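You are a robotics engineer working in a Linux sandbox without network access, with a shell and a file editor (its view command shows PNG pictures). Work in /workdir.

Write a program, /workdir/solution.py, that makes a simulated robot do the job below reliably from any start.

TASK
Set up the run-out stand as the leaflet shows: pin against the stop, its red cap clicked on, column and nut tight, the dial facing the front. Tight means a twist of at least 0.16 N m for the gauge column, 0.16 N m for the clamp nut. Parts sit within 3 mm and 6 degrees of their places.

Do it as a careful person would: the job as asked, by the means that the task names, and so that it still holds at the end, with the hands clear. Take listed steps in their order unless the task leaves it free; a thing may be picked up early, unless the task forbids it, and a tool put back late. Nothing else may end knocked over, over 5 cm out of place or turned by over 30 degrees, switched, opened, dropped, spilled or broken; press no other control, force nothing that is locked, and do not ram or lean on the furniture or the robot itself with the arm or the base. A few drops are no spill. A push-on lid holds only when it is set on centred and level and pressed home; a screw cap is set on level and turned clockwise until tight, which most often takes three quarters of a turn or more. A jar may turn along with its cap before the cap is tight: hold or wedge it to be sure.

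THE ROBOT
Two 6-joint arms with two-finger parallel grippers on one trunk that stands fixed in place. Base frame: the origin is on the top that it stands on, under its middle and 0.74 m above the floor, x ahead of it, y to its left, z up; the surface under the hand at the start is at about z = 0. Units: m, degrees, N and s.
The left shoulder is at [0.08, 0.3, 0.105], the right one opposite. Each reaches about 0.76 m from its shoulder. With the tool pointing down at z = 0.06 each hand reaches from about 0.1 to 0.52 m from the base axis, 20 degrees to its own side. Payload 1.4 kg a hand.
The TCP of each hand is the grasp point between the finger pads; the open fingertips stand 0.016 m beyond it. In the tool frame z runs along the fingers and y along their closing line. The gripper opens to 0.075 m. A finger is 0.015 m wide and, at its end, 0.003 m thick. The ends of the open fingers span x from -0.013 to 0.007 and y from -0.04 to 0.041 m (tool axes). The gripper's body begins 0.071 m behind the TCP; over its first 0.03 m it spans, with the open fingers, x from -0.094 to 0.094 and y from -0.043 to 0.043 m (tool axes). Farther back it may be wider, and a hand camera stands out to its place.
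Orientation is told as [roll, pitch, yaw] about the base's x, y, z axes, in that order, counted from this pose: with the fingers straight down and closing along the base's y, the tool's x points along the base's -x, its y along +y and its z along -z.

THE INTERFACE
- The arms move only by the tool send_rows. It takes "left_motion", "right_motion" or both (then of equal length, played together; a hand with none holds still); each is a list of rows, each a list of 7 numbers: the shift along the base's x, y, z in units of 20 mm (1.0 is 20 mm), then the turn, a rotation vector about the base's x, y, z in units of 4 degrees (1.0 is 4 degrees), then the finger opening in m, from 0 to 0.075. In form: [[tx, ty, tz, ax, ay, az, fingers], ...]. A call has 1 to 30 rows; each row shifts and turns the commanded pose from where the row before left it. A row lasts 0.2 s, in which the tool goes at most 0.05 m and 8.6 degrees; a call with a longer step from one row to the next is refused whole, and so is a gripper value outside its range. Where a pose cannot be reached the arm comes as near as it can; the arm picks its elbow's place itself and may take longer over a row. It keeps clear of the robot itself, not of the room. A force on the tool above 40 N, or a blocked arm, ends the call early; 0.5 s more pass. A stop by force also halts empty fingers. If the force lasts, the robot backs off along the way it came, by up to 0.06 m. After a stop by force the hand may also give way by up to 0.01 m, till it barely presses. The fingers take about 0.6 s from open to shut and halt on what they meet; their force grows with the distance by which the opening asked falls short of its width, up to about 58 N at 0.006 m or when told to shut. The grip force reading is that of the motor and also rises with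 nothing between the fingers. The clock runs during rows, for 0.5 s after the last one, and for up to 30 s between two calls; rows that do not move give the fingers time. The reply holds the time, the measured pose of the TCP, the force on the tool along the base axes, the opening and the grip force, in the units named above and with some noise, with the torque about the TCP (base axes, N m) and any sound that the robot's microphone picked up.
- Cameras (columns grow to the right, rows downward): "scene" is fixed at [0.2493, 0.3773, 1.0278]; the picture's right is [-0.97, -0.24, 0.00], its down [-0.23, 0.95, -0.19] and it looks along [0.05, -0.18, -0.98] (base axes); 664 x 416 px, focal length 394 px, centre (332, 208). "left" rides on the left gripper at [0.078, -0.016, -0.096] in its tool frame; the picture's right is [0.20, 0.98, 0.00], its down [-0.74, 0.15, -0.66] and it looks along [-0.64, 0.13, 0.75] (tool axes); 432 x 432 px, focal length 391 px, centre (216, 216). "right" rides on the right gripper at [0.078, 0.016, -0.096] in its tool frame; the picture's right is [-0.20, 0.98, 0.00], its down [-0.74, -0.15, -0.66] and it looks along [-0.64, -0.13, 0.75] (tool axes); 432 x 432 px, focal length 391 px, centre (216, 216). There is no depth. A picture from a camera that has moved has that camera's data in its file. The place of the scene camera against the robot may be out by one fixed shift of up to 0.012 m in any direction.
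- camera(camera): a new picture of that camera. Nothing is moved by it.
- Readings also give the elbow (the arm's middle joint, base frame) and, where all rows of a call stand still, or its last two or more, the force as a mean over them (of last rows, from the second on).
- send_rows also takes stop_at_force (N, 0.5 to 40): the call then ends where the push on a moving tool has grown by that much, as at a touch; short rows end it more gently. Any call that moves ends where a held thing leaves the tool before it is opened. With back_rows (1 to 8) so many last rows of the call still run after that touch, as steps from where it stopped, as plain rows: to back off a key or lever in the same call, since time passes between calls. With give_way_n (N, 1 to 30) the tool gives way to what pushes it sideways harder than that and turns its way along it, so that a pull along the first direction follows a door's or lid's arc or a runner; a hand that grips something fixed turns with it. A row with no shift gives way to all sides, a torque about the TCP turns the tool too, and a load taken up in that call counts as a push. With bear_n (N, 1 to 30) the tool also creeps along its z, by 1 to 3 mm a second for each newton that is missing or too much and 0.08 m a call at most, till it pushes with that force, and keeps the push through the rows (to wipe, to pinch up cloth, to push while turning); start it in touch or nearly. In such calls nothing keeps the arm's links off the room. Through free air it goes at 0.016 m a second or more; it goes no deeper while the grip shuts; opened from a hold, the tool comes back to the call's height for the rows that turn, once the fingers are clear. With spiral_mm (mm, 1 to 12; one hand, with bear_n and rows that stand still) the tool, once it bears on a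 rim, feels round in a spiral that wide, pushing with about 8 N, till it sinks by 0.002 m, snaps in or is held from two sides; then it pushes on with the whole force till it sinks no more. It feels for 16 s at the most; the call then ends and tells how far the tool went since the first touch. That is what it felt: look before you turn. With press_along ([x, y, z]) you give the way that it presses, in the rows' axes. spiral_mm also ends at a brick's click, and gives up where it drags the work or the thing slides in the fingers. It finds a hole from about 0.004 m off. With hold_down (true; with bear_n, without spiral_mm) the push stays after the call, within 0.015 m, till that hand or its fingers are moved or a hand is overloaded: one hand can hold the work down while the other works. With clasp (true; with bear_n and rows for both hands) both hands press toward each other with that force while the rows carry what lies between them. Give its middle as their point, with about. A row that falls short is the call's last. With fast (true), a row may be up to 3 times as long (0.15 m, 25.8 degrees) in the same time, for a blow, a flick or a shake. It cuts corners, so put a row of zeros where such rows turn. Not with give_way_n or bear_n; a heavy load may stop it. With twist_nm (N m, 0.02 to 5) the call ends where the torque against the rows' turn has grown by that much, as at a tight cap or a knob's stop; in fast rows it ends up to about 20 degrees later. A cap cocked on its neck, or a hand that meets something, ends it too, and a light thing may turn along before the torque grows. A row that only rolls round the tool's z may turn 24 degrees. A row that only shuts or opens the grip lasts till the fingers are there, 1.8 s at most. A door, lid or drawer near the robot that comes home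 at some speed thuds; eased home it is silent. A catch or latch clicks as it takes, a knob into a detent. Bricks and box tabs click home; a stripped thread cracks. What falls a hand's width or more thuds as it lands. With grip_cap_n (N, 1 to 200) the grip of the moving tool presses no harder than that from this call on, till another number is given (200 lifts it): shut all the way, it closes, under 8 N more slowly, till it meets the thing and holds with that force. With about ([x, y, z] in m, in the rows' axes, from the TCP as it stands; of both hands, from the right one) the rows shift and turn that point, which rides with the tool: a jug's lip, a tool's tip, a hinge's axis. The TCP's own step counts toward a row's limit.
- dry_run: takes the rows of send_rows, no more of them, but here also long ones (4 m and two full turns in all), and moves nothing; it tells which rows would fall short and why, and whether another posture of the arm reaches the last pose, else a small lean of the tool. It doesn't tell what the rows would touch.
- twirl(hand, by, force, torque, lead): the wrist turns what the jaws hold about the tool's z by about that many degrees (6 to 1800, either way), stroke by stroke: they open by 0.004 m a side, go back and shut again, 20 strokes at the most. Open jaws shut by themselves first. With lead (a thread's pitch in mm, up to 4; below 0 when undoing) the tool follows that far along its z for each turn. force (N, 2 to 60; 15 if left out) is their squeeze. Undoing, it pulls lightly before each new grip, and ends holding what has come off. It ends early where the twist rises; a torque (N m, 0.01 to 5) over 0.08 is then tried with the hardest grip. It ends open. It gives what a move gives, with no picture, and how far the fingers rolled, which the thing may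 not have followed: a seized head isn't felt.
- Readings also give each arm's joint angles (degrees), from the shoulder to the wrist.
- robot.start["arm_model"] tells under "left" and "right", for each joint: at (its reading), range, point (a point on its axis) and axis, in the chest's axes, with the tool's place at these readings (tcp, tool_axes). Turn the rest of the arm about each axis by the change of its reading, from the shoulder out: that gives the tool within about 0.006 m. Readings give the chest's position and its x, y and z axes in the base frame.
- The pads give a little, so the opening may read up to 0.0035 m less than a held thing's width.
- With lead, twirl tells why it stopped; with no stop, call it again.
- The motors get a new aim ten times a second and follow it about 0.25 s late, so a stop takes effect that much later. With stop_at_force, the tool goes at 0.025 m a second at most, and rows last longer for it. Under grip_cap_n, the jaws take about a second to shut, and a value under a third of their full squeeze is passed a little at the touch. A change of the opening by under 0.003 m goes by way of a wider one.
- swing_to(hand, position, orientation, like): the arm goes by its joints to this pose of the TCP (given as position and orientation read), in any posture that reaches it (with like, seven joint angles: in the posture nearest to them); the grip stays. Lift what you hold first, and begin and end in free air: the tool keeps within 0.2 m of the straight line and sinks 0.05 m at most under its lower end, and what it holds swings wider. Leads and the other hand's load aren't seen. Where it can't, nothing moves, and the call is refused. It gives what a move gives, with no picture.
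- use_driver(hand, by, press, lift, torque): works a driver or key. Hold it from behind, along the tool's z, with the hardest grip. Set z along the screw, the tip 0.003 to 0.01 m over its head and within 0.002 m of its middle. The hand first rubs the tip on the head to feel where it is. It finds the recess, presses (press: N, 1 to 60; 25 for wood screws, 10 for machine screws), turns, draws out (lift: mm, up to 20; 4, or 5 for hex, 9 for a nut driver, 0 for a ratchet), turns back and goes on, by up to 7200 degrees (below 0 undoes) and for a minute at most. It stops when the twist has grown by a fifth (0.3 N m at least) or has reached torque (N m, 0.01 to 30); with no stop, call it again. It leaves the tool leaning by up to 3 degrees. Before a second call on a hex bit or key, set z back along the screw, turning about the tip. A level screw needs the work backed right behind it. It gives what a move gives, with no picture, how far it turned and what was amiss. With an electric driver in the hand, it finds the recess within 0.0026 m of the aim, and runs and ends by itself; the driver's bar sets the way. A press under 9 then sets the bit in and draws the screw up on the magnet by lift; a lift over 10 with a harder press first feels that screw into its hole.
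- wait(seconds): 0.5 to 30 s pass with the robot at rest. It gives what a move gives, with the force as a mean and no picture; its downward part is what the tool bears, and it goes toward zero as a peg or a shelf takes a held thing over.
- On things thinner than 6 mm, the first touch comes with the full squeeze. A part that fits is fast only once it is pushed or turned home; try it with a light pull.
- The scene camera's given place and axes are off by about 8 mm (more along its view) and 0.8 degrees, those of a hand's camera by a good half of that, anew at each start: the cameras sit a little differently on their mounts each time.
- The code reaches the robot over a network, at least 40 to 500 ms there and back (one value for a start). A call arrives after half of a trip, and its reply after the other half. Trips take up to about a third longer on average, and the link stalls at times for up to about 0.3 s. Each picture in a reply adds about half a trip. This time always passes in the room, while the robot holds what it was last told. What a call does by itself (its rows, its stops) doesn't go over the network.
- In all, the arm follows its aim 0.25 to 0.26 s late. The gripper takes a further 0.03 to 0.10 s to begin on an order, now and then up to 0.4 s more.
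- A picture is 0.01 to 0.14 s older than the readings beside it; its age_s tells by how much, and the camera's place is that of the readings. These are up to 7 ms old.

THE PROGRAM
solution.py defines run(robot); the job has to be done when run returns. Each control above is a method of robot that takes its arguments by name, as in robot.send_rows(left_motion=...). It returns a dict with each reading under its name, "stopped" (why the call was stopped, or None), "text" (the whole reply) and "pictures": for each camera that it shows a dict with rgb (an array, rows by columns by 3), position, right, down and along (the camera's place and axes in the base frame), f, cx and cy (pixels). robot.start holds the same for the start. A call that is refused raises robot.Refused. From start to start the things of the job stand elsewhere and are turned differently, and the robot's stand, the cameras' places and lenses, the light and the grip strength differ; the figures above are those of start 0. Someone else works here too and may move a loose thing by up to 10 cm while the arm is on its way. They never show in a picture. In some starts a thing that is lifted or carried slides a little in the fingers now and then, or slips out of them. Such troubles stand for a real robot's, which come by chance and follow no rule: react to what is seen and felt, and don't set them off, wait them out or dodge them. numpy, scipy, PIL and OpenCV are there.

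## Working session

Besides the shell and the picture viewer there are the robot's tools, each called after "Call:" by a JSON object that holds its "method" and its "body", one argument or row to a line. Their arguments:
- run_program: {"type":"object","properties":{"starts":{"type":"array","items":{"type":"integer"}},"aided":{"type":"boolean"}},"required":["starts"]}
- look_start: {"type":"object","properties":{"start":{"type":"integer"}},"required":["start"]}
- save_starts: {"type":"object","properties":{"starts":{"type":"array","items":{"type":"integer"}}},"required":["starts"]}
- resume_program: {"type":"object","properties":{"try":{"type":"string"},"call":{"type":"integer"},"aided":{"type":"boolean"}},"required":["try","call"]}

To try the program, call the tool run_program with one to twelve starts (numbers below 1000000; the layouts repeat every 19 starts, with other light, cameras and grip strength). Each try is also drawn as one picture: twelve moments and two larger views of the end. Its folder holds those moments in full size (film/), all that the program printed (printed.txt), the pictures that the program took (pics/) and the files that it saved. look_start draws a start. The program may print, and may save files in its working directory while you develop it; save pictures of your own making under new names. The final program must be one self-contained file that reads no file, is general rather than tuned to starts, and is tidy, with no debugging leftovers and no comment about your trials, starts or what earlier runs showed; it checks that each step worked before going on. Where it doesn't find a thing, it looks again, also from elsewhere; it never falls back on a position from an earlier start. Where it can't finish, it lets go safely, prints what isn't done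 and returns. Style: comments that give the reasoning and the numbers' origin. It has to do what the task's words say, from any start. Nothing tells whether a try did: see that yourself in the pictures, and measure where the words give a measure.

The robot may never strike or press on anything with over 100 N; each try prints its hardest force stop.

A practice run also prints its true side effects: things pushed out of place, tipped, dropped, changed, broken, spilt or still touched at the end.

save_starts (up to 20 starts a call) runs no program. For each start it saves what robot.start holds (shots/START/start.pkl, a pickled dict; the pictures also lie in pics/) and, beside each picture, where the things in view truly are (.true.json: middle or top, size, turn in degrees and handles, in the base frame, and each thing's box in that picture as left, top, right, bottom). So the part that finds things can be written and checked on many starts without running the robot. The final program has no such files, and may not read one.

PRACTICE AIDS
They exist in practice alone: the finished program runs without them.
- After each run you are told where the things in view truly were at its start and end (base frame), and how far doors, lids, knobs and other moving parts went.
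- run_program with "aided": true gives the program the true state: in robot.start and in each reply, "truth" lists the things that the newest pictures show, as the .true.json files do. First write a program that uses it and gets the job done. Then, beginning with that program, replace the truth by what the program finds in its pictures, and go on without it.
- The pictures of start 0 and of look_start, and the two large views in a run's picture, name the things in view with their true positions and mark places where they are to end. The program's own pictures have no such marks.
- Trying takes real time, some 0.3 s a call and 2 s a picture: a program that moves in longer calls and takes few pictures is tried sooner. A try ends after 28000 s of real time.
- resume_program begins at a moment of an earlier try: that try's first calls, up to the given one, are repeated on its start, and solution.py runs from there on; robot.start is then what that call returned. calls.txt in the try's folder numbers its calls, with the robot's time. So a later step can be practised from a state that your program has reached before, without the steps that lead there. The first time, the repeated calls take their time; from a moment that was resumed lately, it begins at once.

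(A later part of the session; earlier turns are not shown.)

```bash
cd /workdir; cat src/b_parts.py src/e_hand.py
```

```text
# ---------------------------------------------------------------- the hand and the parts, in millimetres

# Cuts through a finger in tool axes: z, x at its back and front, y inside and outside from half the opening.
FINGER = np.array([(13.4, -4.8, 7.0, -0.2, 2.7), (-12.9, -28.6, 6.9, 0.7, 7.5), (-52, -62.7, 7.1, 3.2, 23.7)])
OPEN = 0.075


def fingers(gap):
    shape = Shape(2.5)
    for side in (-1, 1):
        cuts = [np.array([(x, side * (gap / 2 / MM + y), z) for x, y in ((back, i), (front, i), (front, o), (back, o))])
                for z, back, front, i, o in FINGER]
        shape.line(cuts[0][0], cuts[0][1]).line(cuts[0][1], cuts[0][2])
        for a, b in zip(cuts, cuts[1:]):
            shape.solid(np.r_[a, b]).line(a[0], b[0]).line(a[2], b[2]).line(a[1], b[1], weight=0.3)
    return shape


# The sizes of the parts were measured in close-ups of the hand cameras. Each part's frame lies in the middle
# of its foot. On the plate, x runs from the stop to the cap and y from the front to the back.
PLATE_TOP, PIN_LINE, SOCKET, DOWELS, ROD_HOLE, STUD = 22.0, -33.5, -85.2, 45.1, 8.5, 44.5
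HOLDER_TOP, DIAL_HUB = 46.0, 72.5


def base_plate():
    shape = Shape(4).box((-103.9, -65.8, 2.6), (103.9, 65.8, PLATE_TOP))
    shape.spacing = 1.5
    # What shows of a hole in the black plate is the foot of its 1.5 mm chamfer.
    shape.loop([(SOCKET + 8.5 * a, PIN_LINE + 8.5 * b, PLATE_TOP - 1.5) for a, b in ((-1, -1), (1, -1), (1, 1), (-1, 1))], 1.5 * Z)
    shape.ring((0, ROD_HOLE, PLATE_TOP - 1.5), 5.2, sunk=1.5)
    pegs = [(a * DOWELS, PIN_LINE + 13 * b, 3, 6.6) for a in (-1, 1) for b in (-1, 1)] + [(0, STUD, 4, 5.5)]
    for x, y, radius, height in pegs:
        shape.ring((x, y, PLATE_TOP + height), radius).block((x - 2, y - 2, PLATE_TOP), (x + 2, y + 2, PLATE_TOP + 6))
    return shape


def vee_block():
    outline = (-22, 0), (22, 0), (22, 40), (12, 40), (0, 28), (-12, 40), (-22, 40)
    shape = Shape().prism([(-13, y, z) for y, z in outline], 26 * X).block((-13, -22, 0), (13, 22, 28))
    for side in (-1, 1):
        shape.solid([(x, side * y, z) for x in (-13, 13) for y, z in ((0, 28), (22, 28), (22, 40), (12, 40))])
    return shape


def end_stop():
    return Shape().box((-8, -8, 0), (8, 8, 61.4))


def test_pin():
    # The ends weigh more, as only they tell where along its length it lies.
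    return Shape(2.5).lathe([(6, 0.4, 2), (6, 137.8, 2)]).join(pin_step(), np.eye(4))


def pin_step():
    return Shape(1).lathe([(4, 137.8, 0), (4, 149.5, 0.7)])


def red_cap():
    return Shape().lathe([(18, 0, 1), (18, 13.1, 0.5), (15.3, 16.6, 0.5)]).ring((0, 0, 0), 5.2, weight=0.7)


def gauge_column():
    return Shape().lathe([(13.9, 0, 1), (13.7, 15, 1), (8, 15, 0.5), (8, 81.6, 1), (3.8, 81.6, 0), (3.8, 88.6, 0.5)])


def height_sleeve():
    return Shape().lathe([(12, 0, 1), (12, 50.7, 1)]).ring((0, 0, 50.2), 8.4, sunk=0.6)


def guide_rod():
    return Shape(2).lathe([(5, 0.5, 2.5), (5, 93.5, 2.5)])


def gauge_arm():
    return Shape(2.5).box((-15, -54, 0), (15, 54, 15.9)).join(arm_holes(), np.eye(4))


def arm_holes():
    shape = Shape()
    for (y, radius), (face, way) in itertools.product(((38, 8.3), (2, 5.3), (-40, 4.2)), ((15.9, Z), (0, -Z))):
        shape.ring(y * Y + face * Z - way, radius, way, sunk=1).ring(y * Y + face * Z, radius + 1, way, weight=0.5)
    return shape


def clamp_nut():
    return Shape().lathe([(8.5, 0, 1), (8.5, 9.5, 0), (15.8, 9.5, 1), (15.8, 20.3, 1)]).ring((0, 0, 20.3), 4.5, weight=0.5)


def dial_gauge():
    body = [(25, -9.6, 1), (28, -8.7, 0), (28, -3.6, 1), (27.5, -3.6, 0), (27.5, 9.5, 1)]
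    stem = [(1.8, 0, 0.3), (1.8, 17.5, 0), (4, 17.5, 1), (4, 40.4, 0), (6.8, 40.4, 1), (6.8, 46, 0)]
    shape = Shape(2).lathe(body, (0, 0, DIAL_HUB), Y).ring((0, -9.9, DIAL_HUB), 1.9, Y, weight=0.5)
    return shape.lathe(stem).lathe([(3.9, 100, 0), (3.9, 108.5, 1)])


def gauge_holder():
    return Shape(3).box((-88, -27, 0), (88, 27, HOLDER_TOP))


def leaflet():
    shape = Shape(6).prism([(-210, -96, 0), (-210, 96, 0), (-210, 39, 265)], 420 * X)
    shape.solid([(x, y, z) for x in (-210, 210) for y, z in ((-96, 0), (96, 0), (39, 265))])
    return shape


# pose: of the tool in the part's frame; width: of the part between the pads; cost: how much it is disliked.
Grip = namedtuple('Grip', 'pose width cost')
MAT, RED, BLUE, BRASS, GREY = range(5)      # grey stands for white and black too
STEEP = range(-10, 51, 10)


def grips(point, width, tilts, best, heading=0, deep=0, cost=0.0):
    """Grips that bring the pads, deep mm beyond the TCP, to a point of the part.

    The fingers lean by each tilt toward the heading; the camera then is under them.
    """
    return [Grip(at(*point, about(Z, heading) @ about(Y, -tilt) @ DOWN) @ at(0, 0, -deep), width * MM,
                 cost + abs(tilt - best) / 25) for tilt in tilts]


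def makeshifts(point, width, deeps, heading=0, cost=2.0, step=10):
    """Grips from all round, for a part that has fallen over; the nearer to the fingertips, the less sure."""
    return [grips(point, width, [tilt], tilt, heading, deep, cost + deep / 8)[0] for tilt in range(0, 360, step) for deep in deeps]


def rescues(heights, width, deep):
    """Grips toward the ends of a long part, for getting it out of a corner."""
    return [grip for z in heights for grip in grips((0, 0, z), width, (-110, -90, -70, 70, 90, 110), 0, deep=deep, cost=1)]


class Kind:
    """One kind of thing, and how it is handled."""

    def __init__(self, name, shape, folds=1, flips=False, colour=GREY, falls=(), grips=(), depth=0, way=Z):
        self.name, self.shape, self.colour, self.grips = name, shape, colour, grips
        self.depth, self.way = depth * MM, way      # how far it slides home, and from which side of the plate
        points = np.concatenate([*shape.corners, shape.edges[:, :3]])
        self.middle = (points.min(0) + points.max(0)) / 2
        self.radius = np.linalg.norm(points - self.middle, axis=1).max()
        volumes = [ConvexHull(corners).volume for corners in shape.corners]
        self.balance = np.average([corners.mean(0) for corners in shape.corners], 0, volumes)
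        centred = frame(p=self.middle)
        self.turns = np.array([frame(about(Z, 360 * i / folds)) for i in range(folds)])     # that leave it the same
        if flips:
            self.turns = np.r_[self.turns, centred @ frame(about(Y, 180)) @ inv(centred) @ self.turns]
        # How it can lie on the table, with its middle over the origin, and after how many degrees that looks the same.
        self.stances = []
        for R in [np.eye(3), *falls]:
            place = -R @ self.middle * [1, 1, 0] - (points @ R[2]).min() * Z * bool(self.stances)
            self.stances.append((frame(R, place), 360 / (self.turns[:, :3, :3] @ R[2] @ R[2] > 0.999).sum()))


WALL = Shape().block((-900, 90, 0), (900, 300, 900))      # in the leaflet's frame: nothing behind it is safe
ROUND = 24
LYING, ON_EDGE, OVER = about(Y, 90), about(X, 90), about(Y, 180)
PLATE = Kind('base plate', base_plate())
HOLDER = Kind('holder', gauge_holder(), 2)
LEAFLET = Kind('leaflet', leaflet())
VEE = Kind('vee block', vee_block(), 2, falls=[LYING, ON_EDGE, OVER], depth=9,
           grips=grips((0, 0, 26), 44, STEEP, 5) + grips((0, 0, 22), 26, STEEP, 5, 90, cost=0.5)
           + makeshifts((0, 0, 22), 44, (3, 8)) + makeshifts((0, 0, 20), 26, (2, 7), 90))
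STOP = Kind('end stop', end_stop(), 4, True, BRASS, [LYING], depth=11,
            grips=grips((0, 0, 46), 16, STEEP, 10) + makeshifts((0, 0, 38), 16, (7, 10)) + rescues([54], 16, 8))
PIN = Kind('test pin', test_pin(), ROUND, falls=[LYING], depth=7,
           grips=[grip for z in (66, 76, 88) for grip in grips((0, 0, z), 12, range(35, 76, 10), 60, deep=6)
                  + grips((0, 0, z), 12, (-75, -65, -55), -65, deep=6, cost=0.5)]
           + makeshifts((0, 0, 74), 12, (10, 12)) + rescues((20, 46, 102, 126), 12, 11))
CAP = Kind('red cap', red_cap(), ROUND, colour=RED, falls=[OVER, LYING, about(Y, 128)], depth=12, way=X,
           grips=grips((0, 0, 11), 36, (0, 20, 30, 35, 40, 50, 60, 70, 80), 70, deep=9)
           + makeshifts((0, 0, 11), 36, (9,)) + makeshifts((0, 0, 6), 36, (9,)))
COLUMN = Kind('gauge column', gauge_column(), ROUND, falls=[about(Y, 94.2)], depth=7,
              grips=grips((0, 0, 62), 16, STEEP, 0) + makeshifts((0, 0, 42), 16, (6, 9)) + rescues((24, 68), 16, 7))
SLEEVE = Kind('height sleeve', height_sleeve(), ROUND, True, BLUE, [LYING], depth=74,
              grips=grips((0, 0, 36), 24, STEEP, 10) + grips((0, 0, 26), 24, STEEP, 10, cost=0.5)
              + makeshifts((0, 0, 32), 24, (4, 8)) + rescues([44], 24, 8))
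ROD = Kind('guide rod', guide_rod(), ROUND, True, falls=[LYING], depth=11,
           grips=grips((0, 0, 70), 10, STEEP, 20) + grips((0, 0, 80), 10, STEEP, 20)
           + makeshifts((0, 0, 62), 10, (11, 13)) + rescues((47, 84), 10, 12))
ARM = Kind('gauge arm', gauge_arm(), 1, True, falls=[LYING], depth=23,
           grips=[grip for heading in (90, -90) for y in (-36, -25, -14, -3, 8, 20, 32)
                  for grip in grips((0, y, 11), 30, range(-30, 41, 10), 0, heading, 8, (y / 20) ** 2)]
           + [grip for heading in (90, -90) for y in (-46, 46) for grip in grips((0, y, 12), 30, range(-50, 51, 10), 0, heading, 10, 6)]
           + [grip._replace(pose=at(0, 0, 8, LYING) @ grip.pose) for heading in (90, -90)
              for y in (-35, 0, 35) for grip in grips((0, y, 9), 16, (-20, 0, 20, 40), 0, heading, 9, 2 + abs(y) / 20)])
NUT = Kind('clamp nut', clamp_nut(), ROUND, falls=[OVER, LYING, about(Y, 52.5)], depth=7,
           grips=grips((0, 0, 15), 32, range(0, 41, 10), 0, deep=5) + makeshifts((0, 0, 15), 32, (7,)) + makeshifts((0, 0, 12), 32, (11,)))
DIAL = Kind('dial gauge', dial_gauge(), falls=[ON_EDGE, ON_EDGE.T], depth=40,
            grips=grips((0, -2, DIAL_HUB), 56, range(0, 61, 10), 30, 90) + grips((0, 0, 75), 20, range(0, 61, 10), 30, cost=1)
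            + grips((0, 0, 75), 20, range(0, 61, 10), 30, 180, cost=1)
            + [grip for heading in (90, -90) for grip in makeshifts((0, 0, DIAL_HUB), 56, (6, 10), heading)])

SCREWED = COLUMN, NUT
SWINGING = ARM, DIAL        # even under a tight nut they have some degrees of play round the column
# Two parts look much the same end for end: the edges that tell, and the turn that takes one way into the other.
TELLTALES = {PIN: (pin_step().fill(PIN.shape, np.eye(4)), at(0, 0, 138.2, OVER)),
             ARM: (arm_holes().fill(ARM.shape, np.eye(4)), frame(about(Z, 180)))}
HOLES = {PIN: (62, 8), ROD: (8, 18), DIAL: (-62, 6)}      # along the holder, and the height of the hole's floor

# The leaflet's steps, with each part's place on the plate. A 12 mm pin lies 6 * sqrt(2) above the root of a vee.
SEAT = 22.6     # the plate's true top; its edge, which is what shows, is chamfered
PIN_HEIGHT = SEAT + 28 + 8.5
STEPS = [(VEE, at(-DOWELS, PIN_LINE, SEAT)),
         (VEE, at(DOWELS, PIN_LINE, SEAT)),
         (STOP, at(SOCKET, PIN_LINE, SEAT - 11.6)),
         (PIN, at(SOCKET + 8, PIN_LINE, PIN_HEIGHT, LYING)),
         (CAP, at(SOCKET + 8 + 138, PIN_LINE, PIN_HEIGHT, LYING)),
         (COLUMN, at(0, STUD, SEAT)),
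         (SLEEVE, at(0, STUD, SEAT + 16.4)),
         (ROD, at(0, ROD_HOLE, SEAT - 11.6)),
         (ARM, at(0, STUD - 38, SEAT + 67)),
         (NUT, at(0, STUD, SEAT + 83)),
         (DIAL, at(0, PIN_LINE, PIN_HEIGHT + 6.4))]


# ---------------------------------------------------------------- moving one hand

class Hand:
    """Takes true poses and postures, and turns them into rows for the motors."""
    STICK = DEG * np.array([0.05, 0.12, 0.2, 0.5, 0.5, 0.45])      # by how much friction makes each joint trail
    MOST_SAG = DEG * np.array([0.5, 0.8, 1, 1, 0.7, 0.7])          # a greater miss is not weight but an obstacle
    GIVE = 1 / np.array([220, 450, 400, 28, 20, 19])                # radians for each N m, from presses on the work
    DRAWN_IN = DEG * np.array([-25, 101, 99, 0, 0])                 # joints 2 to 6, with the hand well above the parts

    def __init__(self, robot, side):
        self.robot, self.side, self.arm = robot, side, Arm(robot.start, side)
        self.note(robot.start)
        self.aim, self.opening = self.read, OPEN        # the commanded pose is followed in the readings' terms
        self.sure = True                                # whether aim is exact; a stop leaves it a few mm off
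        self.sense, self.sag = np.zeros(6), np.zeros(6)     # the command leads by sense * STICK + sag
        self.width, self.snapped = None, False          # of what it holds; whether a snap was heard
        self.barred = []                                # postures that it has found no way to
        self.nominal = inv(self.read) @ camera_pose(robot.start['pictures'][side])
        self.survey = Survey(self.arm, self.nominal)

    def note(self, reply):
        self.reply, self.read = reply, read_pose(reply, self.side)
        self.q, self.gap = self.arm.solve(self.read), reply[self.side + '_finger_gap']
        self.force, self.moment = (np.array(reply[self.side + name]) for name in ('_contact_force', '_moment'))

    @property
    def tool(self):
        return self.survey.tool(self.q)

    def _row(self, step):
        return [*(step[:3] / 0.02).tolist(), *(step[3:] / (4 * DEG)).tolist(), self.opening]

    def send(self, aims, **options):
        """Rows through the commanded poses; gives the reason if they did not all run."""
        rows = []
        for step in map(difference, [self.aim, *aims], aims):
            count = int(max(np.linalg.norm(step[:3]) / 0.048, np.linalg.norm(step[3:]) / (8.4 * DEG))) + 1
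            rows += count * [self._row(step / count)]
        self.aim = aims[-1]
        for first in range(0, len(rows), 30):
            self.note(self.robot.send_rows(**{self.side + '_motion': rows[first:first + 30]}, **options))
            tap(self, aims[-1], len(rows), options)  #dbg
            self.snapped |= any(sound in str(self.reply.get('heard')) for sound in ('snap', 'click'))
            short = [key for key in self.reply if key.startswith(self.side + ' hand')]
            stopped = self.reply['stopped'] or ''.join(short)
            if stopped or 'bear_n' in options:      # the robot has dropped the other rows, or gone its own way
                self.aim, self.sure, self.sense = self.read, False, np.zeros(6)
                log('   STOP', stopped, self.force, self.gap)  #dbg
            if self.width and self.gap < self.width - 0.006:
                raise Dropped('the part has slipped out of the fingers')
            if stopped:
                return stopped

    def follow(self, postures, lead=0, **options):
        """Go through the given readings, each joint's command ahead of it by its friction."""
        commands = []
        for before, q in zip([self.q, *postures], postures):
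            self.sense = np.clip(self.sense + (q - before) / (0.2 * DEG), -1, 1)
            commands.append(q + self.sense * self.STICK + self.sag + lead)
< truncated lines 276-383 >
... carried(inv(match.pose))
            covariance = np.linalg.inv(np.linalg.inv(covariance) + 0.1 * match.H)   # neighbouring points err alike
            self.survey.mount_prior = (inv(match.pose), to_camera @ covariance @ to_camera.T)
            self.survey.adjust(2)
            return True
        return False


# ---------------------------------------------------------------- keeping clear

def robot_body(hands, resting):
    """The camera mast at the origin, the feet of both arms, and the arms that do not move."""
    body = Shape().lathe([(55, 0, 0), (55, 60, 0), (25, 120, 0), (25, 900, 0)])
    for hand in hands:
        body.fill(Shape().block((-38, -101, 0), (38, 101, 22)).lathe([(40, 0, 0), (40, 140, 0)]), frame(p=hand.arm.foot))
    for hand in resting:
        tool, _, joints = hand.arm.chain(hand.q)
        for a, b in zip(joints[1:4] / MM, joints[2:5] / MM):
            body.lathe([(50, -45, 0), (50, np.linalg.norm(b - a) + 45, 0)], a, unit(b - a))
        body.fill(Shape().block((-100, -65, -170), (100, 65, -50)).block((-65, -60, -50), (10, 60, 16)), tool)
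    return body


def hand_balls(gap, mount):
    """Balls (centre, radius) in tool axes that fill the fingers, the gripper's body and the camera."""
    balls, half = [], gap / 2 / MM
    for z in (13, 7, 0, -8, -17, -27, -39, -52):
        back, front, inner, outer = (np.interp(-z, -FINGER[:, 0], column) for column in FINGER.T[1:])
        r = (outer - inner) / 2
        for x in np.linspace(back + r, front - r, 2 + int((front - back) / 25)):
            balls += [(x, side * (half + inner + r), z, r) for side in (-1, 1)]
    roots = [(-84, 24, -62, 12), (-78, 14, -66, 14), (-54, 17, -66, 15), (-28, 17, -66, 15), (-4, 18, -66, 14)]
    balls += [(x, side * (half + y), z, r) for x, y, z, r in roots for side in (-1, 1)]
    balls += [(x, y, -80, 15) for x in (-81, -44, -7) for y in (-29, 0, 29)]        # the fingers' rails
    balls += [(-44, 0, -108, 36), (-44, 0, -150, 36), (-82, 0, -102, 18)]           # the motors
    camera = apply(mount, [0, 0, -0.013]) / MM                                      # a 26 mm cube on a stalk
    balls += [(*camera, 21)] + [(*(camera + s * ([-15, 0, -110] - camera)), 10) for s in (0.3, 0.55, 0.8)]
    return np.array(balls) * MM


def link_balls(axes, joints):
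    """Centres and radii of balls along the forearm and round the wrist's motors, for a stack of postures."""
    centres = [(1 - s) * joints[:, 2] + s * joints[:, 3] for s in (0.3, 0.5, 0.75, 1)]
    return np.stack(centres + [joints[:, 4], joints[:, 4] - 0.062 * axes[:, 4]], 1), np.array([0.045] * 4 + [0.04, 0.044])


def shape_balls(shape, pose):
    """Points all over a shape's solids, as balls of no size."""
    points = []
    for corners in shape.corners:
        corners = corners[::1 + len(corners) // 13]
        for a, b in itertools.combinations(corners, 2):
            points += list(np.linspace(a, b, 2 + int(np.linalg.norm(b - a) / 0.012)))
    points, kept = np.array(points), []
    far = np.linalg.norm(points - points.mean(0), axis=1)
    while len(kept) < 60 and far.max() > 0.004:
        kept.append(points[far.argmax()])
        far = np.minimum(far if len(kept) > 1 else np.inf, np.linalg.norm(points - kept[-1], axis=1))
    return np.c_[apply(pose, kept), np.zeros(len(kept))]


class Space:
    """How much room the arm has among given obstacles, and ways that keep it."""
    # The robot keeps the hand out of a tube round its upper arm and a box over its foot; sizes from dry runs.
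    ROUND_UPPER_ARM, OVER_FOOT = 0.046, [0.041, 0.108, 0.064]
    FAR = 0.04                                  # more room than this is of no interest
    TRAVEL = [0.4, 0.4, 0.3, 0.2, 0.2, 0.1]     # how far each joint moves the hand, in metres a radian

    def __init__(self, hand, obstacles, gap, load=None):
        self.hand, self.survey, self.obstacles, self.load = hand, hand.survey, obstacles, load
        self.balls = balls = hand_balls(gap, self.survey.mount)
        # Balls go in groups, and only the groups that come near a solid's box are tested against it.
        groups = np.digitize(balls[:, 2], [-0.058, -0.02]) + 3 * (balls[:, 0] > 0.02)
        self.groups = [balls[groups == group] for group in set(groups)] + ([] if load is None else [load])
        self.boxes = np.array([(corners.min(0), corners.max(0)) for corners in obstacles.corners])

    def _clearance(self, centres, radii):
        room = np.minimum((centres[..., 2] - radii).min(1), self.FAR)
        low, high = (centres - radii[:, None]).min(1), (centres + radii[:, None]).max(1)
        apart = np.maximum(self.boxes[:, 0, None] - high, low - self.boxes[:, 1, None]).max(2)
        for i in np.argsort(apart.min(1)):
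            near = (apart[i] < room) & (room > -0.03)
            if near.any():
                points, planes = centres[near], self.obstacles.solids[i]
                outside = np.maximum(self.boxes[i, 0] - points, points - self.boxes[i, 1]).max(2)
                close = outside - radii < room[near, None]
                outside[close] = np.maximum(outside[close], (points[close] @ planes[:, :3].T + planes[:, 3]).max(1))
                room[near] = np.minimum(room[near], (outside - radii).min(1))
        return room

    def room(self, q):
        """For each posture, the least distance to an obstacle or the table."""
        tool, axes, joints = self.hand.arm.chain(self.survey.true_joints(q))
        room = self._clearance(*link_balls(axes, joints))
        for balls in self.groups:
            free = room > -0.03
            if free.any():
                centres = balls[:, :3] @ tool[free, :3, :3].transpose(0, 2, 1) + tool[free, None, :3, 3]
                room[free] = np.minimum(room[free], self._clearance(centres, balls[:, 3]))
        near = (room > -0.03) & (np.linalg.norm((tool[:, :3, 3] - self.hand.arm.foot)[:, :2], axis=1) < 0.25)
        room[near] = np.minimum(room[near], self._leave(q[near]))
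        return room

    def _leave(self, q):
        """How far the hand is from where the robot, going by its readings, would not let it go."""
        arm, radii = self.hand.arm, self.balls[:, 3]
        tool, _, joints = arm.chain(q)
        centres = self.balls[:, :3] @ tool[:, :3, :3].transpose(0, 2, 1) + tool[:, None, :3, 3]
        spokes, upper = centres - joints[:, 1, None], (joints[:, 2] - joints[:, 1])[:, None]
        along = np.clip((spokes * upper).sum(2, keepdims=True) / arm.links[0] ** 2, 0, 1)
        to_arm = np.linalg.norm(spokes - along * upper, axis=2) - self.ROUND_UPPER_ARM
        to_foot = np.linalg.norm(np.maximum(abs(centres - arm.foot) - self.OVER_FOOT, 0), axis=2)
        return (np.minimum(to_arm, to_foot) - radii).min(1)

    def cost(self, poses, spare=0.008):
        """For each row of poses that the tool is to pass: 0 if easy, more if tight, inf if not possible."""
        q = self.survey.motor_joints(poses)
        margin = self.hand.arm.margin(q).min(1)
        cost, ok = np.full(len(q), np.inf), margin > 2
        for barred in self.hand.barred:
            ok &= np.linalg.norm((q - barred) * self.TRAVEL, axis=2).min(1) > 0.025
        if ok.any():
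            room = self.room(q[ok].reshape(-1, 6)).reshape(-1, q.shape[1]).min(1)
            cost[ok] = np.where(room > 0.1 * spare, 6 * np.maximum(0, 1 - room / spare) ** 2, np.inf)
            cost[ok] += 2 * np.maximum(0, 1 - margin[ok] / 10) ** 2
        return cost

    def _raised(self, q, up, inward):
        """A posture higher up and nearer to the arm's foot; the tool tilts where the wrist runs out."""
        arm = self.hand.arm
        T = shifted(arm.chain(q)[0], up * Z - inward * about(Z, q[0] / DEG)[:, 0])
        return np.clip(arm.solve(T), arm.limits[:, 0] + 3 * DEG, arm.limits[:, 1] - 3 * DEG)

    def _price(self, route, least):
        dense = np.concatenate([np.linspace(a, b, 2 + int(abs(b - a).max() / (2.5 * DEG))) for a, b in zip(route, route[1:])])
        steps = np.linalg.norm(np.diff(dense, axis=0) * self.TRAVEL, axis=1)
        way, room = np.r_[0, np.cumsum(steps)], self.room(dense)
        # The tool strays by up to a centimetre when it moves fast, less where it eases in and out.
        need = np.minimum(0.02, np.minimum(room[0] + 0.3 * way, room[-1] + 0.3 * (way[-1] - way)))
        return np.inf if room.min() < least else way[-1] + 3 * np.maximum(0, need - room).max() / 0.02

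    def _low_route(self, goal, least):
        """The cheapest way through a lattice round the direct one, where it costs to hold the load high.

        What slips out of the fingers low down lands softly and stays near.
        """
        arm, start = self.hand.arm, self.hand.q
        direct = arm.chain(np.linspace(start, goal, 3 + int(np.linalg.norm((goal - start) * self.TRAVEL) / 0.015)))[0]
        chord = (direct[-1] - direct[0])[:3, 3] + 0.002 * about(Z, start[0] / DEG)[:, 1]
        sides, ups = np.arange(-5, 6)[:, None, None] * 0.022 * unit(np.cross(Z, chord)), np.arange(-8, 13)[:, None] * 0.012 * Z
        places = direct[:, None, None, :3, 3] + sides + ups
        swing = np.angle(((places - arm.foot) @ [1, 1j, 0]) / ((direct[:, None, None, :3, 3] - arm.foot) @ [1, 1j, 0]))
        poses = np.tile(direct[:, None, None], places.shape[1:3] + (1, 1))
        poses[..., :3, 3] = places
        poses[..., :3, :3] = Rotation.from_rotvec(swing.reshape(-1, 1) * Z).as_matrix().reshape(swing.shape + (3, 3)) @ poses[..., :3, :3]
        q = np.clip(arm.solve(poses), arm.limits[:, 0] + 2 * DEG, arm.limits[:, 1] - 2 * DEG).reshape(-1, 6)
        index, room = np.arange(len(q)).reshape(swing.shape), np.zeros(len(q))
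        ends = index[[0, -1], 5, 8]
        q[ends] = start, goal
        tool = self.survey.tool(np.nan_to_num(q))
        height = (tool[:, 2, :3] @ self.load[:, :3].T).min(1) + tool[:, 2, 3]
        ok = ~np.isnan(q).any(1) & (height > 0.005) & (height < 0.07 + max(0.08, *height[ends]))
        room[ok] = np.minimum(self.room(q[ok]), height[ok] - 0.005)
        toll = 1 + height / 0.03 + 40 * np.maximum(0, 1 - room / 0.022) ** 2
        steps = [(index[tuple(slice(max(0, -d), -d if d > 0 else None) for d in step)].ravel(),
                  index[tuple(slice(max(0, d), d if d < 0 else None) for d in step)].ravel())
                 for step in itertools.product((0, 1), (-1, 0, 1), (-1, 0, 1)) if any(step)]
        a, b = np.concatenate(steps, 1)
        a, b = (end[np.minimum(room[a], room[b]) > max(least - 0.005, 0)] for end in (a, b))
        lengths = np.hypot(np.linalg.norm((tool[a] - tool[b])[:, :3, 3], axis=1), 0.1 * np.linalg.norm(q[a] - q[b], axis=1))
        graph = coo_matrix((lengths * (toll[a] + toll[b]), (a, b)), (len(q), len(q))).tocsr()
        before, nodes = dijkstra(graph, indices=ends[0], return_predecessors=True)[1], [ends[1]]
        while before[nodes[0]] >= 0:
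            nodes.insert(0, before[nodes[0]])
        route = q[nodes]
        route[1:-1] = (route[:-2] + 2 * route[1:-1] + route[2:]) / 4
        return [list(route)] if len(route) > 1 and self._price(route, least) < np.inf else []

    def routes(self, goal):
        """Lists of postures from where the arm is to the goal, the easy ones first."""
        start = self.hand.q
        least = min(0.008, *self.room(np.array([start, goal]))) - 0.002
        if self.load is not None:
            yield from self._low_route(goal, least)
        fine = 0.25 + np.linalg.norm((goal - start) * self.TRAVEL)
        heights = [self.hand.arm.chain(q)[0][2, 3] for q in (start, goal)]
        options, poor = [[start, goal]], []
        for inward, up in itertools.product((0, 0.06, 0.14), (0.02, 0.05, 0.09, 0.14, 0.2)):
            a, b = (self._raised(q, max(heights) + up - z, inward) for q, z in zip((start, goal), heights))
            first, last = (self._raised(q, min(up, 0.05), 0) for q in (start, goal))
            options += [start, a, goal], [start, b, goal], [start, a, b, goal], [start, first, a, b, last, goal]
        for route in options:
            if not np.isnan(route).any():
                price = self._price(route, least)
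                if price < fine:
                    yield route
                elif price < np.inf:
                    poor.append((price, route))
        for _, route in sorted(poor, key=lambda entry: entry[0]):
            yield route

    def reach(self, goal, speed=0.035, then=()):
        """Go to a posture by a free way, if the robot would also go on from there to further poses."""
        hand = self.hand
        if not hand.arm.margin(goal) > 1:
            return False
        if not hand.width and abs(hand.gap - hand.opening) > 0.004:     # a dry run goes by the fingers as they are
            hand.grip(hand.opening)
        # It lets a pose pass that falls a few mm short at the arm's own foot, so it is asked for more.
        then = [*then, *(shifted(T, 0.008 * unit((hand.arm.foot - T[:3, 3]) * [1, 1, 0])) for T in then[-1:])]
        for route in itertools.islice(self.routes(goal), 5 * (self.room(goal[None])[0] > 0)):
            postures = hand.paced(route, speed)
            objection = hand.objection([*postures[::-1 - len(postures) // 24][::-1], *map(self.survey.motor_joints, then)])
            if not objection:
                hand.sag *= 0.5     # it differs with the posture
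                hand.must(postures)
                hand.resume()
                return True
            log('   objection', objection[:200].replace('\n', ' '))  #dbg
            if 'no clear posture' in objection:     # it is the last pose, whatever the route
                break
        log('   no route', (goal / DEG).round())  #dbg
        hand.barred.append(goal)
        return False

    def go(self, T, speed=0.035, then=()):
        return self.reach(self.survey.motor_joints(T), speed, then)

    def viewpoints(self, target, toward, distance, below=0.2):
        """Tool poses, best first, from which the camera looks at a point from a given direction.

        below sets the point that far (as a slope) from the picture's middle, away from the fingers.
        """
        heading = bearing(target - self.hand.arm.foot)
        grid = np.array(list(itertools.product(range(-105, 106, 15), range(-50, 41, 10), (-25, 0, 25))))
        R = about(Z, heading) @ Rotation.from_euler('ZYX', grid, degrees=True).as_matrix() @ DOWN
        mount = self.survey.mount
        sight = R @ mount[:3, :3] @ unit([0, -below, 1])
        poses = np.tile(np.eye(4), (len(R), 1, 1))
        poses[:, :3, :3], poses[:, :3, 3] = R, target - distance * sight - R @ mount[:3, 3]
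        q = self.survey.motor_joints(poses)
        cost = np.arccos(np.clip(-sight @ toward, -1, 1)) / (10 * DEG) + 0.3 * abs(q - self.hand.q).sum(1)
        cost[~(self.hand.arm.margin(q) > 4)] = np.inf
        order = np.argsort(cost)[:min(60, np.isfinite(cost).sum())]
        cost = cost[order] + self.cost(poses[order, None], 0.03) * 2
        return [poses[order[i]] for i in np.argsort(cost) if cost[i] < np.inf]
```

```bash
cd /workdir; sed -n 60,172p src/e_hand.py
```

```text
            self.sense = np.clip(self.sense + (q - before) / (0.2 * DEG), -1, 1)
            commands.append(q + self.sense * self.STICK + self.sag + lead)
        return self.send(self.arm.chain(np.array(commands))[0], **options)

    def must(self, postures, **options):
        stopped = self.follow(postures, **options)
        if stopped:
            raise Setback('the arm did not get through: ' + stopped)

    def press(self, T, point, force):
        """At a true pose, push with a point of the tool: each joint's command leads by what that force bends it.

        The wrist is ten times softer than the arm, so a command that merely lay beyond the work would push askew.
        """
        q = self.survey.motor_joints(T)
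        _, axes, joints = self.arm.chain(self.survey.true_joints(q))
        if np.isnan(q).any():
            raise Setback('the way leads out of reach')
        self.must([q, q], lead=self.GIVE * (np.cross(axes, apply(T, point) - joints) @ force))

    def grip(self, opening, **options):
        self.opening = float(np.clip(opening, 0, OPEN))
        self.send([self.aim] * 2, **options)

    def resume(self):
        """In free air, make the commanded pose a known one again; rows only tell steps from it."""
        if not self.sure:
            read = self.read
            try:
                self.note(self.robot.swing_to(hand=self.side, position=self.reply[self.side + '_position'],
                                              orientation=self.reply[self.side + '_orientation'],
                                              like=self.reply[self.side + '_joint angles']))
            except self.robot.Refused:
                log('   resume refused')  #dbg
                return
            self.aim, self.sure, self.sense = read, True, np.zeros(6)

    def paced(self, postures, speed):
        """Postures along straight lines in joint space that ease in and out; speed is in metres a row."""
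        fine = np.concatenate([np.linspace(a, b, 40) for a, b in zip(postures, postures[1:])])
        poses = self.arm.chain(fine)[0]
        swing = np.linalg.norm(np.diff(poses[:, :3, :3], axis=0), axis=(1, 2)) / 2 ** 0.5
        way = np.r_[0, np.cumsum(np.maximum(np.linalg.norm(np.diff(poses[:, :3, 3], axis=0), axis=1), 0.27 * swing))]
        marks = [0.0]
        while marks[-1] < way[-1]:
            marks.append(marks[-1] + min(speed, 0.004 + 0.45 * min(1.6 * marks[-1], way[-1] - marks[-1])))
        return np.stack([np.interp(marks[1:] or marks, way, joint) for joint in fine.T], 1)

    def draw_in(self):
        """Up and in toward the arm's own foot, without a swing to the side, where nothing has been seen yet."""
        first = self.arm.solve(shifted(self.read, 0.04 * Z - 0.07 * about(Z, self.q[0] / DEG)[:, 0]))
        first = np.clip(first, self.arm.limits[:, 0] + 3 * DEG, self.arm.limits[:, 1] - 3 * DEG)
        self.must(self.paced([self.q, first, np.r_[self.q[0], self.DRAWN_IN]], 0.03))

    def objection(self, postures):
        """What the robot, which keeps clear of itself, has against this way, if anything."""
        aims = self.arm.chain(np.array([q for q in postures if not np.isnan(q).any()]))[0]
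        rows = [self._row(step) for step in map(difference, [self.aim, *aims], aims)]
        try:
            text = self.robot.dry_run(**{self.side + '_motion': rows})['text']
        except self.robot.Refused as refusal:
            return str(refusal)
        return text if 'short' in text else ''

    def line(self, T, step=0.008, start=None, **options):
        """Straight to a true pose, in rows of that length at the most."""
        start = self.tool if start is None else start
        way = difference(start, T)
        count = int(max(np.linalg.norm(way[:3]), 0.2 * np.linalg.norm(way[3:])) / step) + 1
        postures = self.survey.motor_joints(np.array([moved(start, way * (i + 1) / count) for i in range(count)]))
        if np.isnan(postures).any():
            raise Setback('the way leads out of reach')
        self.must(postures, **options)

    def settle(self, T, point=(0, 0, 0), within=0.0007, tries=4):
        """Come to rest with a point of the tool as near as may be to where it is at T."""
        self.line(T)
        want, goal = self.survey.motor_joints(T), apply(T, point)
        for _ in range(tries):
            tool, axes, joints = self.arm.chain(self.survey.true_joints(self.q))
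            miss, level = goal - apply(tool, point), np.linalg.norm(difference(tool, T)[3:]) < 0.5 * DEG
            if level and np.linalg.norm(miss) < within:
                break
            behind = want - self.q
            self.sag = np.clip(self.sag + 0.6 * behind * (self.sense * np.sign(behind) > 0.99), -self.MOST_SAG, self.MOST_SAG)
            if level:       # the wrist sticks most, so the three big joints make up the rest
                want = self.q + np.r_[np.linalg.solve(np.cross(axes[:3], goal - joints[:3]).T, miss), 0, 0, 0]
                self.sense[3:] *= 0.5
            else:
                want = self.survey.motor_joints(T)
            self.must([want])

    def look(self):
        reply = self.robot.camera(camera=self.side)
        note_truth(reply)  #dbg
        picture = reply['pictures'][self.side]
        self.read = camera_pose(picture) @ inv(self.nominal)
        self.q = self.arm.solve(self.read)
        view = View(picture, self.q, self.gap)
        view.set_hand(self.survey.mount)
        return view

    def seat_camera(self, view):
        """Fit the fingers in a picture: that tells where the camera sits on the hand."""
        mount, covariance = self.survey.mount_prior
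        to_tool = carried(inv(mount))
        covariance = to_tool @ covariance @ to_tool.T
        match = View(view.picture, view.q, view.gap).match(fingers(view.gap), inv(mount), covariance)
        if match and match.score > 0.45:
            to_camera = carried(inv(match.pose))
            covariance = np.linalg.inv(np.linalg.inv(covariance) + 0.1 * match.H)   # neighbouring points err alike
            self.survey.mount_prior = (inv(match.pose), to_camera @ covariance @ to_camera.T)
            self.survey.adjust(2)
```

```bash
cd /workdir; cat src/f_bench.py src/i_job.py
```

```text
# ---------------------------------------------------------------- what is known to be where

# A place for a part: its pose, the direction from which it is entered, how far the part slides in,
# how much it is disliked, and the pose that the part then sinks into, if that is another.
Place = namedtuple('Place', 'pose way depth cost ends', defaults=[Z, 0, 0, None])


class Thing:
    """Loose, it has a key in the survey; fitted, a seat on the plate."""

    def __init__(self, kind):
        self.kind, self.key, self.seat = kind, None, None


class Bench:
    """The map of the table, as one hand sees it."""
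    # Shares of a thing's edge: 0.65 to 0.9 are found where it is, up to 0.5 where it is half a width off.
    FAINT, GOOD, SURE = 0.3, 0.45, 0.56

    def __init__(self, hand, body):
        self.hand, self.survey, self.body = hand, hand.survey, body
        self.things, self.plate = [], Thing(PLATE)
        self.held, self.hold = None, None       # the thing in the hand, and its pose in the tool's frame
        self.unsure = Shape()                   # where things may stand that are not on the map
        self.spots = []                         # on the table, where no stranger lies
        self.phantoms = []                      # things and poses at which they were sought in vain
        self.scene_eye = None
        self.keys = itertools.count()

    def pose(self, thing):
        if thing is self.held:
            return self.hand.tool @ self.hold
        return self.survey.poses[thing.key] if thing.seat is None else self.pose(self.plate) @ thing.seat

    def loose(self, kind):
        return [thing for thing in self.things if thing.kind is kind and thing.seat is None]

    def poses(self, kind):
        return [self.pose(thing) for thing in self.loose(kind)]

    def fitted(self):
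        return [thing for thing in self.things if thing.seat is not None]

    def gauge_arm(self):
        return next(thing for thing in self.fitted() if thing.kind is ARM)

    def swing(self):
        """How far along the pin the gauge arm's front hole lies from its place."""
        return apply(self.gauge_arm().seat, [0, -0.04, 0.008])[0]

    def enter(self, thing, pose, covariance):
        """Put a thing on the map, or anew after it may have moved."""
        thing.key, thing.seat = next(self.keys), None
        self.survey.place(thing.key, pose, covariance)
        if thing not in self.things:
            self.things.append(thing)

    def stand(self, parts=None):
        """The plate and some or all of the parts on it, as one shape."""
        shape = Shape().join(PLATE.shape, np.eye(4))
        for thing in self.fitted() if parts is None else parts:
            shape.join(thing.kind.shape, thing.seat)
        return shape

    def solids(self, but=(), seen_from=np.eye(4)):
        shape = Shape()
        for thing in self.things:
            if thing not in but:
                shape.fill(thing.kind.shape, inv(seen_from) @ self.pose(thing))
        return shape

    def screens(self, view, but):
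        """All that may hide something in a picture, in the camera's frame."""
        shape = self.solids([*but, self.held], self.survey.camera(view.q))
        if self.held and self.held not in but:
            shape.fill(self.held.kind.shape, inv(self.survey.mount) @ self.hold)
        return shape

    def obstacles(self, but=()):
        shape = self.solids([*but, self.held]).fill(self.body, np.eye(4))
        for pose in self.poses(LEAFLET):
            shape.fill(WALL, pose)
        return shape

    def space(self, gap=None, loaded=True, but=()):
        load = shape_balls(self.held.kind.shape, self.hold) if self.held and loaded else None
        gap = max(self.hand.gap, self.hand.opening) if gap is None else gap
        return Space(self.hand, self.obstacles(but).fill(self.unsure, np.eye(4)), gap, load)

    def sunk(self, thing):
        """How far a thing must rise to be out of the holder."""
        foot = self.pose(thing)[:3, 3]
        inside = any(HOLDER.shape.distance(apply(inv(holder), foot + 0.005 * Z)) < -0.003 for holder in self.poses(HOLDER))
        return HOLDER_TOP * MM - foot[2] if inside else 0.0

    def free_spots(self, thing):
        """Three spots on the table with room for a leaning hand, at a distance where the arm is nimble."""
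        obstacles, foot, spots = self.obstacles([thing]), self.hand.arm.foot, []

        def worth(spot):
            return min(obstacles.distance(spot + 0.01 * Z), 0.1) - 0.5 * abs(np.linalg.norm(spot - foot) - 0.29)

        for spot in sorted(self.spots, key=worth, reverse=True):
            if len(spots) < 3 and all(np.linalg.norm(spot - other) > 0.08 for other in spots):
                spots.append(spot)
        return spots

    def rests(self, thing):
        """Places where a part can lie while the hand takes a new grip."""
        kind, obstacles, spots, places = thing.kind, self.obstacles([thing]), self.free_spots(thing), []
        if kind in (CAP, NUT):      # from a higher place the hand can take a low part from the side
            spots += [apply(holder, MM * np.array([x, 0, HOLDER_TOP])) for holder in self.poses(HOLDER) for x in (-62, -27, 35, 62)]
            spots += [apply(self.pose(self.plate), MM * np.array([x, 35, SEAT])) for x in (-72, 72)]
        for stance, period in kind.stances[kind in HOLES:]:     # those from the holder cannot stand by themselves
            for spot, heading in itertools.product(spots, np.arange(0, period, 30)):
                pose = frame(about(Z, heading), spot) @ stance
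                points = apply(pose, np.concatenate(kind.shape.corners))
                points[:, 2] = np.maximum(points[:, 2], spot[2] + 0.009)
                rolls = len(kind.turns) >= ROUND and abs(stance[2, 2]) < 0.9
                if obstacles.distance(points).min() > 0.007 and not (rolls and spot[2] > 0):
                    places.append(Place(pose, cost=9 * rolls))
        if kind is DIAL:            # in the gauge arm it can stand facing any way
            hole = self.pose(self.plate) @ shifted(dict(STEPS)[DIAL], self.swing() * X)
            places += [Place(hole @ frame(about(Z, heading)), Z, kind.depth, 2) for heading in range(30, 360, 30)]
        return places

    def makeshift_rests(self):
        """Poses just over the table for the held part, in which the hand needs hardly lean."""
        corners, places = np.concatenate(self.held.kind.shape.corners), []
        for spot, lean, height in itertools.product(self.free_spots(self.held), (0, 25), (0.002, 0.008, 0.016)):
            R = about(Z, bearing(spot - self.hand.arm.foot)) @ about(Y, -lean) @ DOWN @ self.hold[:3, :3]
            pose = frame(R, spot - R @ self.held.kind.middle * [1, 1, 0] + (height - (corners @ R[2]).min()) * Z)
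            places.append(Place(pose, cost=100 + height / MM, ends=pose))
        return places

    def unexplained(self, view, thing):
        """A picture without the edges of the other things on the map, which a lost one might be taken for."""
        eye, traces = self.survey.camera(view.q), []
        for other in self.things:
            if other is not thing and other is not self.held and other.seat is None:
                whole = other is self.plate
                parts = [part for part in self.fitted() if whole and part is not thing]
                shape, screens = self.stand(parts) if whole else other.kind.shape, self.screens(view, [thing, other, *parts])
                seen = inv(eye) @ self.pose(other)
                if view.shows(apply(seen, other.kind.middle), other.kind.radius):
                    match = other.kind in (PLATE, HOLDER) and view.match(shape, seen, doubt(2, 0.5), screens, 1)
                    seen = match.pose if match and match.score > self.GOOD else seen
                    points, normals, _ = view.trace(shape, seen, screens)
                    traces.append((apply(seen, points), normals))
        return view.without(traces)

    def sight(self, view, thing, least=GOOD, off=0):
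        """Look for a loose thing, or the whole stand, where the map has it, or some mm off; a good match refines the map."""
        whole = thing is self.plate
        shape = self.stand() if whole else thing.kind.shape
        expected, covariance = self.survey.expect(view.q, thing.key)
        spread = in_axes(doubt([off, off, 0.4 * off], [0.1 * off, 0.1 * off, 0.5 * off]), self.pose(thing)[:3, :3])
        match = view.match(shape, expected, covariance + spread, self.screens(view, [thing] + (self.fitted() if whole else [])))
        if match: log('  sight', thing.kind.name, 'score %.2f len %d' % (match.score, match.length), six(offset(expected, match.pose)), snap(thing.kind.name, view, [(shape, match.pose)]))  #dbg
        if match and match.score > least:
            if off:
                self.enter(thing, self.pose(thing), spread)
            self.survey.add(thing.key, view.q, match)
            return match

    def hidden(self, view, thing):
        """Whether other things hide most of a thing in a picture."""
        seen = inv(self.survey.camera(view.q)) @ self.pose(thing)
        behind, alone = (view.trace(thing.kind.shape, seen, screens)[2].sum() for screens in (self.screens(view, [thing]), None))
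        return behind < 0.6 * alone

    def way_round(self, view, thing, seen):
        """By how many edge points a picture speaks for a part at a pose, and against it lying end for end."""
        (edges, reverse), screens = TELLTALES[thing.kind], self.screens(view, [thing])
        matches = [view.match(edges, pose, doubt(0.4, 0.1), screens, 1) for pose in (seen, seen @ reverse)]
        return sum(sign * (match.score - self.GOOD) * match.length for sign, match in zip((1, -1), matches) if match)

    def inspect(self, target, heading, slant, distance):
        """A picture of a point, from a heading (0 is the arm's side) and a slant from the vertical."""
        toward = about(Z, bearing(self.hand.arm.foot - target) + heading) @ about(Y, slant) @ Z
        if any(self.space().go(T) for T in self.space(OPEN).viewpoints(target, toward, distance)[:3]):
            return self.wide_look()

    def wide_look(self):
        if not self.held and self.hand.opening < OPEN:      # open fingers hide less
            self.hand.grip(OPEN)
        return self.hand.look()

    def scene(self):
        return View(self.hand.robot.camera(camera='scene')['pictures']['scene'])

    def watch(self, view=None):
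        """Raise Missing if a picture shows bare mat where the map has a thing: it may now stand in the way."""
        eye = self.survey.camera(view.q) if view else self.scene_eye
        if eye is None:
            return
        view = view or self.scene()
        for thing in self.things:
            kind, seen = thing.kind, inv(eye) @ self.pose(thing)
            # A pin or a rod mirrors the mat too well for this test.
            if thing.seat is None and thing is not self.held and kind not in (PIN, ROD, LEAFLET):
                if view.shows(apply(seen, kind.middle), -kind.radius):
                    mask = view.cover(kind.shape, seen)
                    share = (view.colours[cv2.dilate(mask, np.ones((7, 7))) > 0] != MAT).sum() / mask.sum()
                    if share < 0.3: log('   watch', kind.name, 'scene' if view.q is None else 'hand', '%.2f' % share)  #dbg
                    if share < (0.5 if kind in (PLATE, HOLDER) else 0.03):
                        raise Missing(thing)


# ---------------------------------------------------------------- the job

class Job:
    """Goes through the leaflet's steps, and makes good what goes wrong on the way."""
    TRIES = 10      # for one step

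    def __init__(self, robot):
        self.robot, self.hands = robot, [Hand(robot, side) for side in ('left', 'right')]
        self.bench = self.finder = self.fitter = None
        self.parts = {}     # the thing that serves for each step, once it is chosen

    def begin(self):
        """Find the work, with the arm that is nearer to it."""
        for hand in self.hands:
            hand.draw_in()
        feet, known = np.array([hand.arm.foot for hand in self.hands]), robot_body(self.hands, self.hands)
        scene = View(self.robot.camera(camera='scene')['pictures']['scene'])
        leaflet, middle = in_scene(scene, LEAFLET, known, feet), np.array([0.3, 0, 0])
        if leaflet is not None:
            known.fill(LEAFLET.shape, leaflet).fill(WALL, leaflet)
            middle = apply(leaflet, -0.29 * Y)      # the work lies in front of it
        plate = in_scene(scene, PLATE, known, feet)
        middle = middle if plate is None else plate[:3, 3]
        for hand in sorted(self.hands, key=lambda hand: np.linalg.norm(hand.arm.foot - middle)):
            log('arm', hand.side, middle, leaflet is not None and show(leaflet))  #dbg
            self.bench = Bench(hand, robot_body(self.hands, [other for other in self.hands if other is not hand]))
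            self.finder, self.fitter = Finder(self.bench, middle), Fitter(self.bench)
            if leaflet is not None:
                self.bench.enter(Thing(LEAFLET), leaflet, doubt([20, 20, 0.5], [0.3, 0.3, 2]))
            if self.finder.first():
                return
        raise Setback('no base plate is to be seen within reach')

    def recover(self, trouble, seat, again):
        """Get the hand clear and the map right; where trouble comes again, the part gets a new grip."""
        bench, hand, fitter = self.bench, self.bench.hand, self.fitter
        lost, hints = getattr(trouble, 'thing', None), []
        if isinstance(trouble, Dropped):
            lost, width, hand.width = bench.held, hand.width, None
            hints = [bench.survey.poses[lost.key], bench.pose(bench.plate) @ seat]
            bench.enter(lost, bench.pose(lost), doubt(5, 5))
            bench.held = None
            hand.grip(width + PLAY / 2)
        elif lost in bench.things:
            bench.phantoms.append((lost, bench.pose(lost)))
        fitter.withdraw()
        if lost:
            self.finder.again(lost, bench.pose(lost), hints)
            fitter.looked_for = lost
        elif isinstance(trouble, Cornered) and again:
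            fitter.shove(trouble.cornered)
        elif bench.held and again:
            fitter.put_away(seat)

    def step(self, number, trouble=None):
        (kind, seat), bench = STEPS[number], self.bench
        if number not in self.parts:
            goal = apply(bench.pose(bench.plate), seat[:3, 3])
            self.parts[number] = min(bench.loose(kind), key=lambda thing: np.linalg.norm(bench.pose(thing)[:3, 3] - goal))
        thing, bench.hand.barred = self.parts[number], []
        for attempt in range(self.TRIES):
            log('STEP', number, kind.name, trouble or '', 't=%.0f' % bench.hand.reply['time']); dump(bench, number, attempt)  #dbg
            try:
                if trouble:
                    print('%s: %.80s' % (kind.name, trouble))
                    self.recover(trouble, seat, attempt % 2 == 0)
                    if not bench.held and not isinstance(trouble, Missing):     # the mishap may have upset other parts
                        self.check(number)
                if thing not in bench.things:
                    raise Missing(thing)
                self.fitter.fit(thing, seat)
                return attempt == 0
            except Setback as setback:
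                trouble = setback
        raise GivenUp('gave up on the ' + kind.name)

    def check(self, steps):
        """Look the stand over from both sides, and fit anew what has left its place since one of the first steps."""
        bench, fitter = self.bench, self.fitter
        # What is screwed on, or has the column through it, cannot be knocked off.
        doubtful = {number: self.parts[number] for number in range(steps) if STEPS[number][0] in (VEE, STOP, PIN, CAP, DIAL)}
        for heading in -45, 45:
            view = doubtful and bench.inspect(apply(bench.pose(bench.plate), 0.07 * Z), heading, 50, 0.28)
            for number, thing in list(doubtful.items()) if view else ():
                # The cap gets a closer look, as it shows best whether the pin still lies against the stop.
                if thing.kind is not CAP and fitter.measure(view, thing, STEPS[number][1])[1] < 0.002:
                    del doubtful[number]
        log('doubtful', list(doubtful))  #dbg
        for number, thing in doubtful.items():
            try:
                fitter.confirm(thing, STEPS[number][1])
            except Setback as setback:
                self.step(number, setback)

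    def work(self):
        self.begin()
        for number in range(len(STEPS)):
            if not self.step(number) or number == len(STEPS) - 1:     # a part that fell may have hit another
                self.check(number + 1)

    def finish(self):
        """Put down what the hand still holds, and draw it clear."""
        bench = self.bench
        for _ in range(4 if bench else 0):
            try:
                self.fitter.withdraw()
                if bench.held:
                    self.fitter.set_down(bench.rests(bench.held))
                if bench.space().reach(np.r_[bench.hand.q[0], Hand.DRAWN_IN]):
                    return
            except Dropped:
                bench.held = bench.hand.width = None
            except Setback as setback:
                print(setback)
                bench.scene_eye = None      # a thing that has been moved need not be found any more


def run(robot):
    job = Job(robot)
    try:
        job.work()
    except (Setback, GivenUp, robot.Refused) as setback:
        print(setback)
    finally:
        job.finish()
    undone = [kind.name for number, (kind, _) in enumerate(STEPS) if number not in job.parts or job.parts[number].seat is None]
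    print('Not fitted: ' + ', '.join(undone) if undone else 'The stand is set up.')
    log('END', undone, judge(job))  #dbg
```

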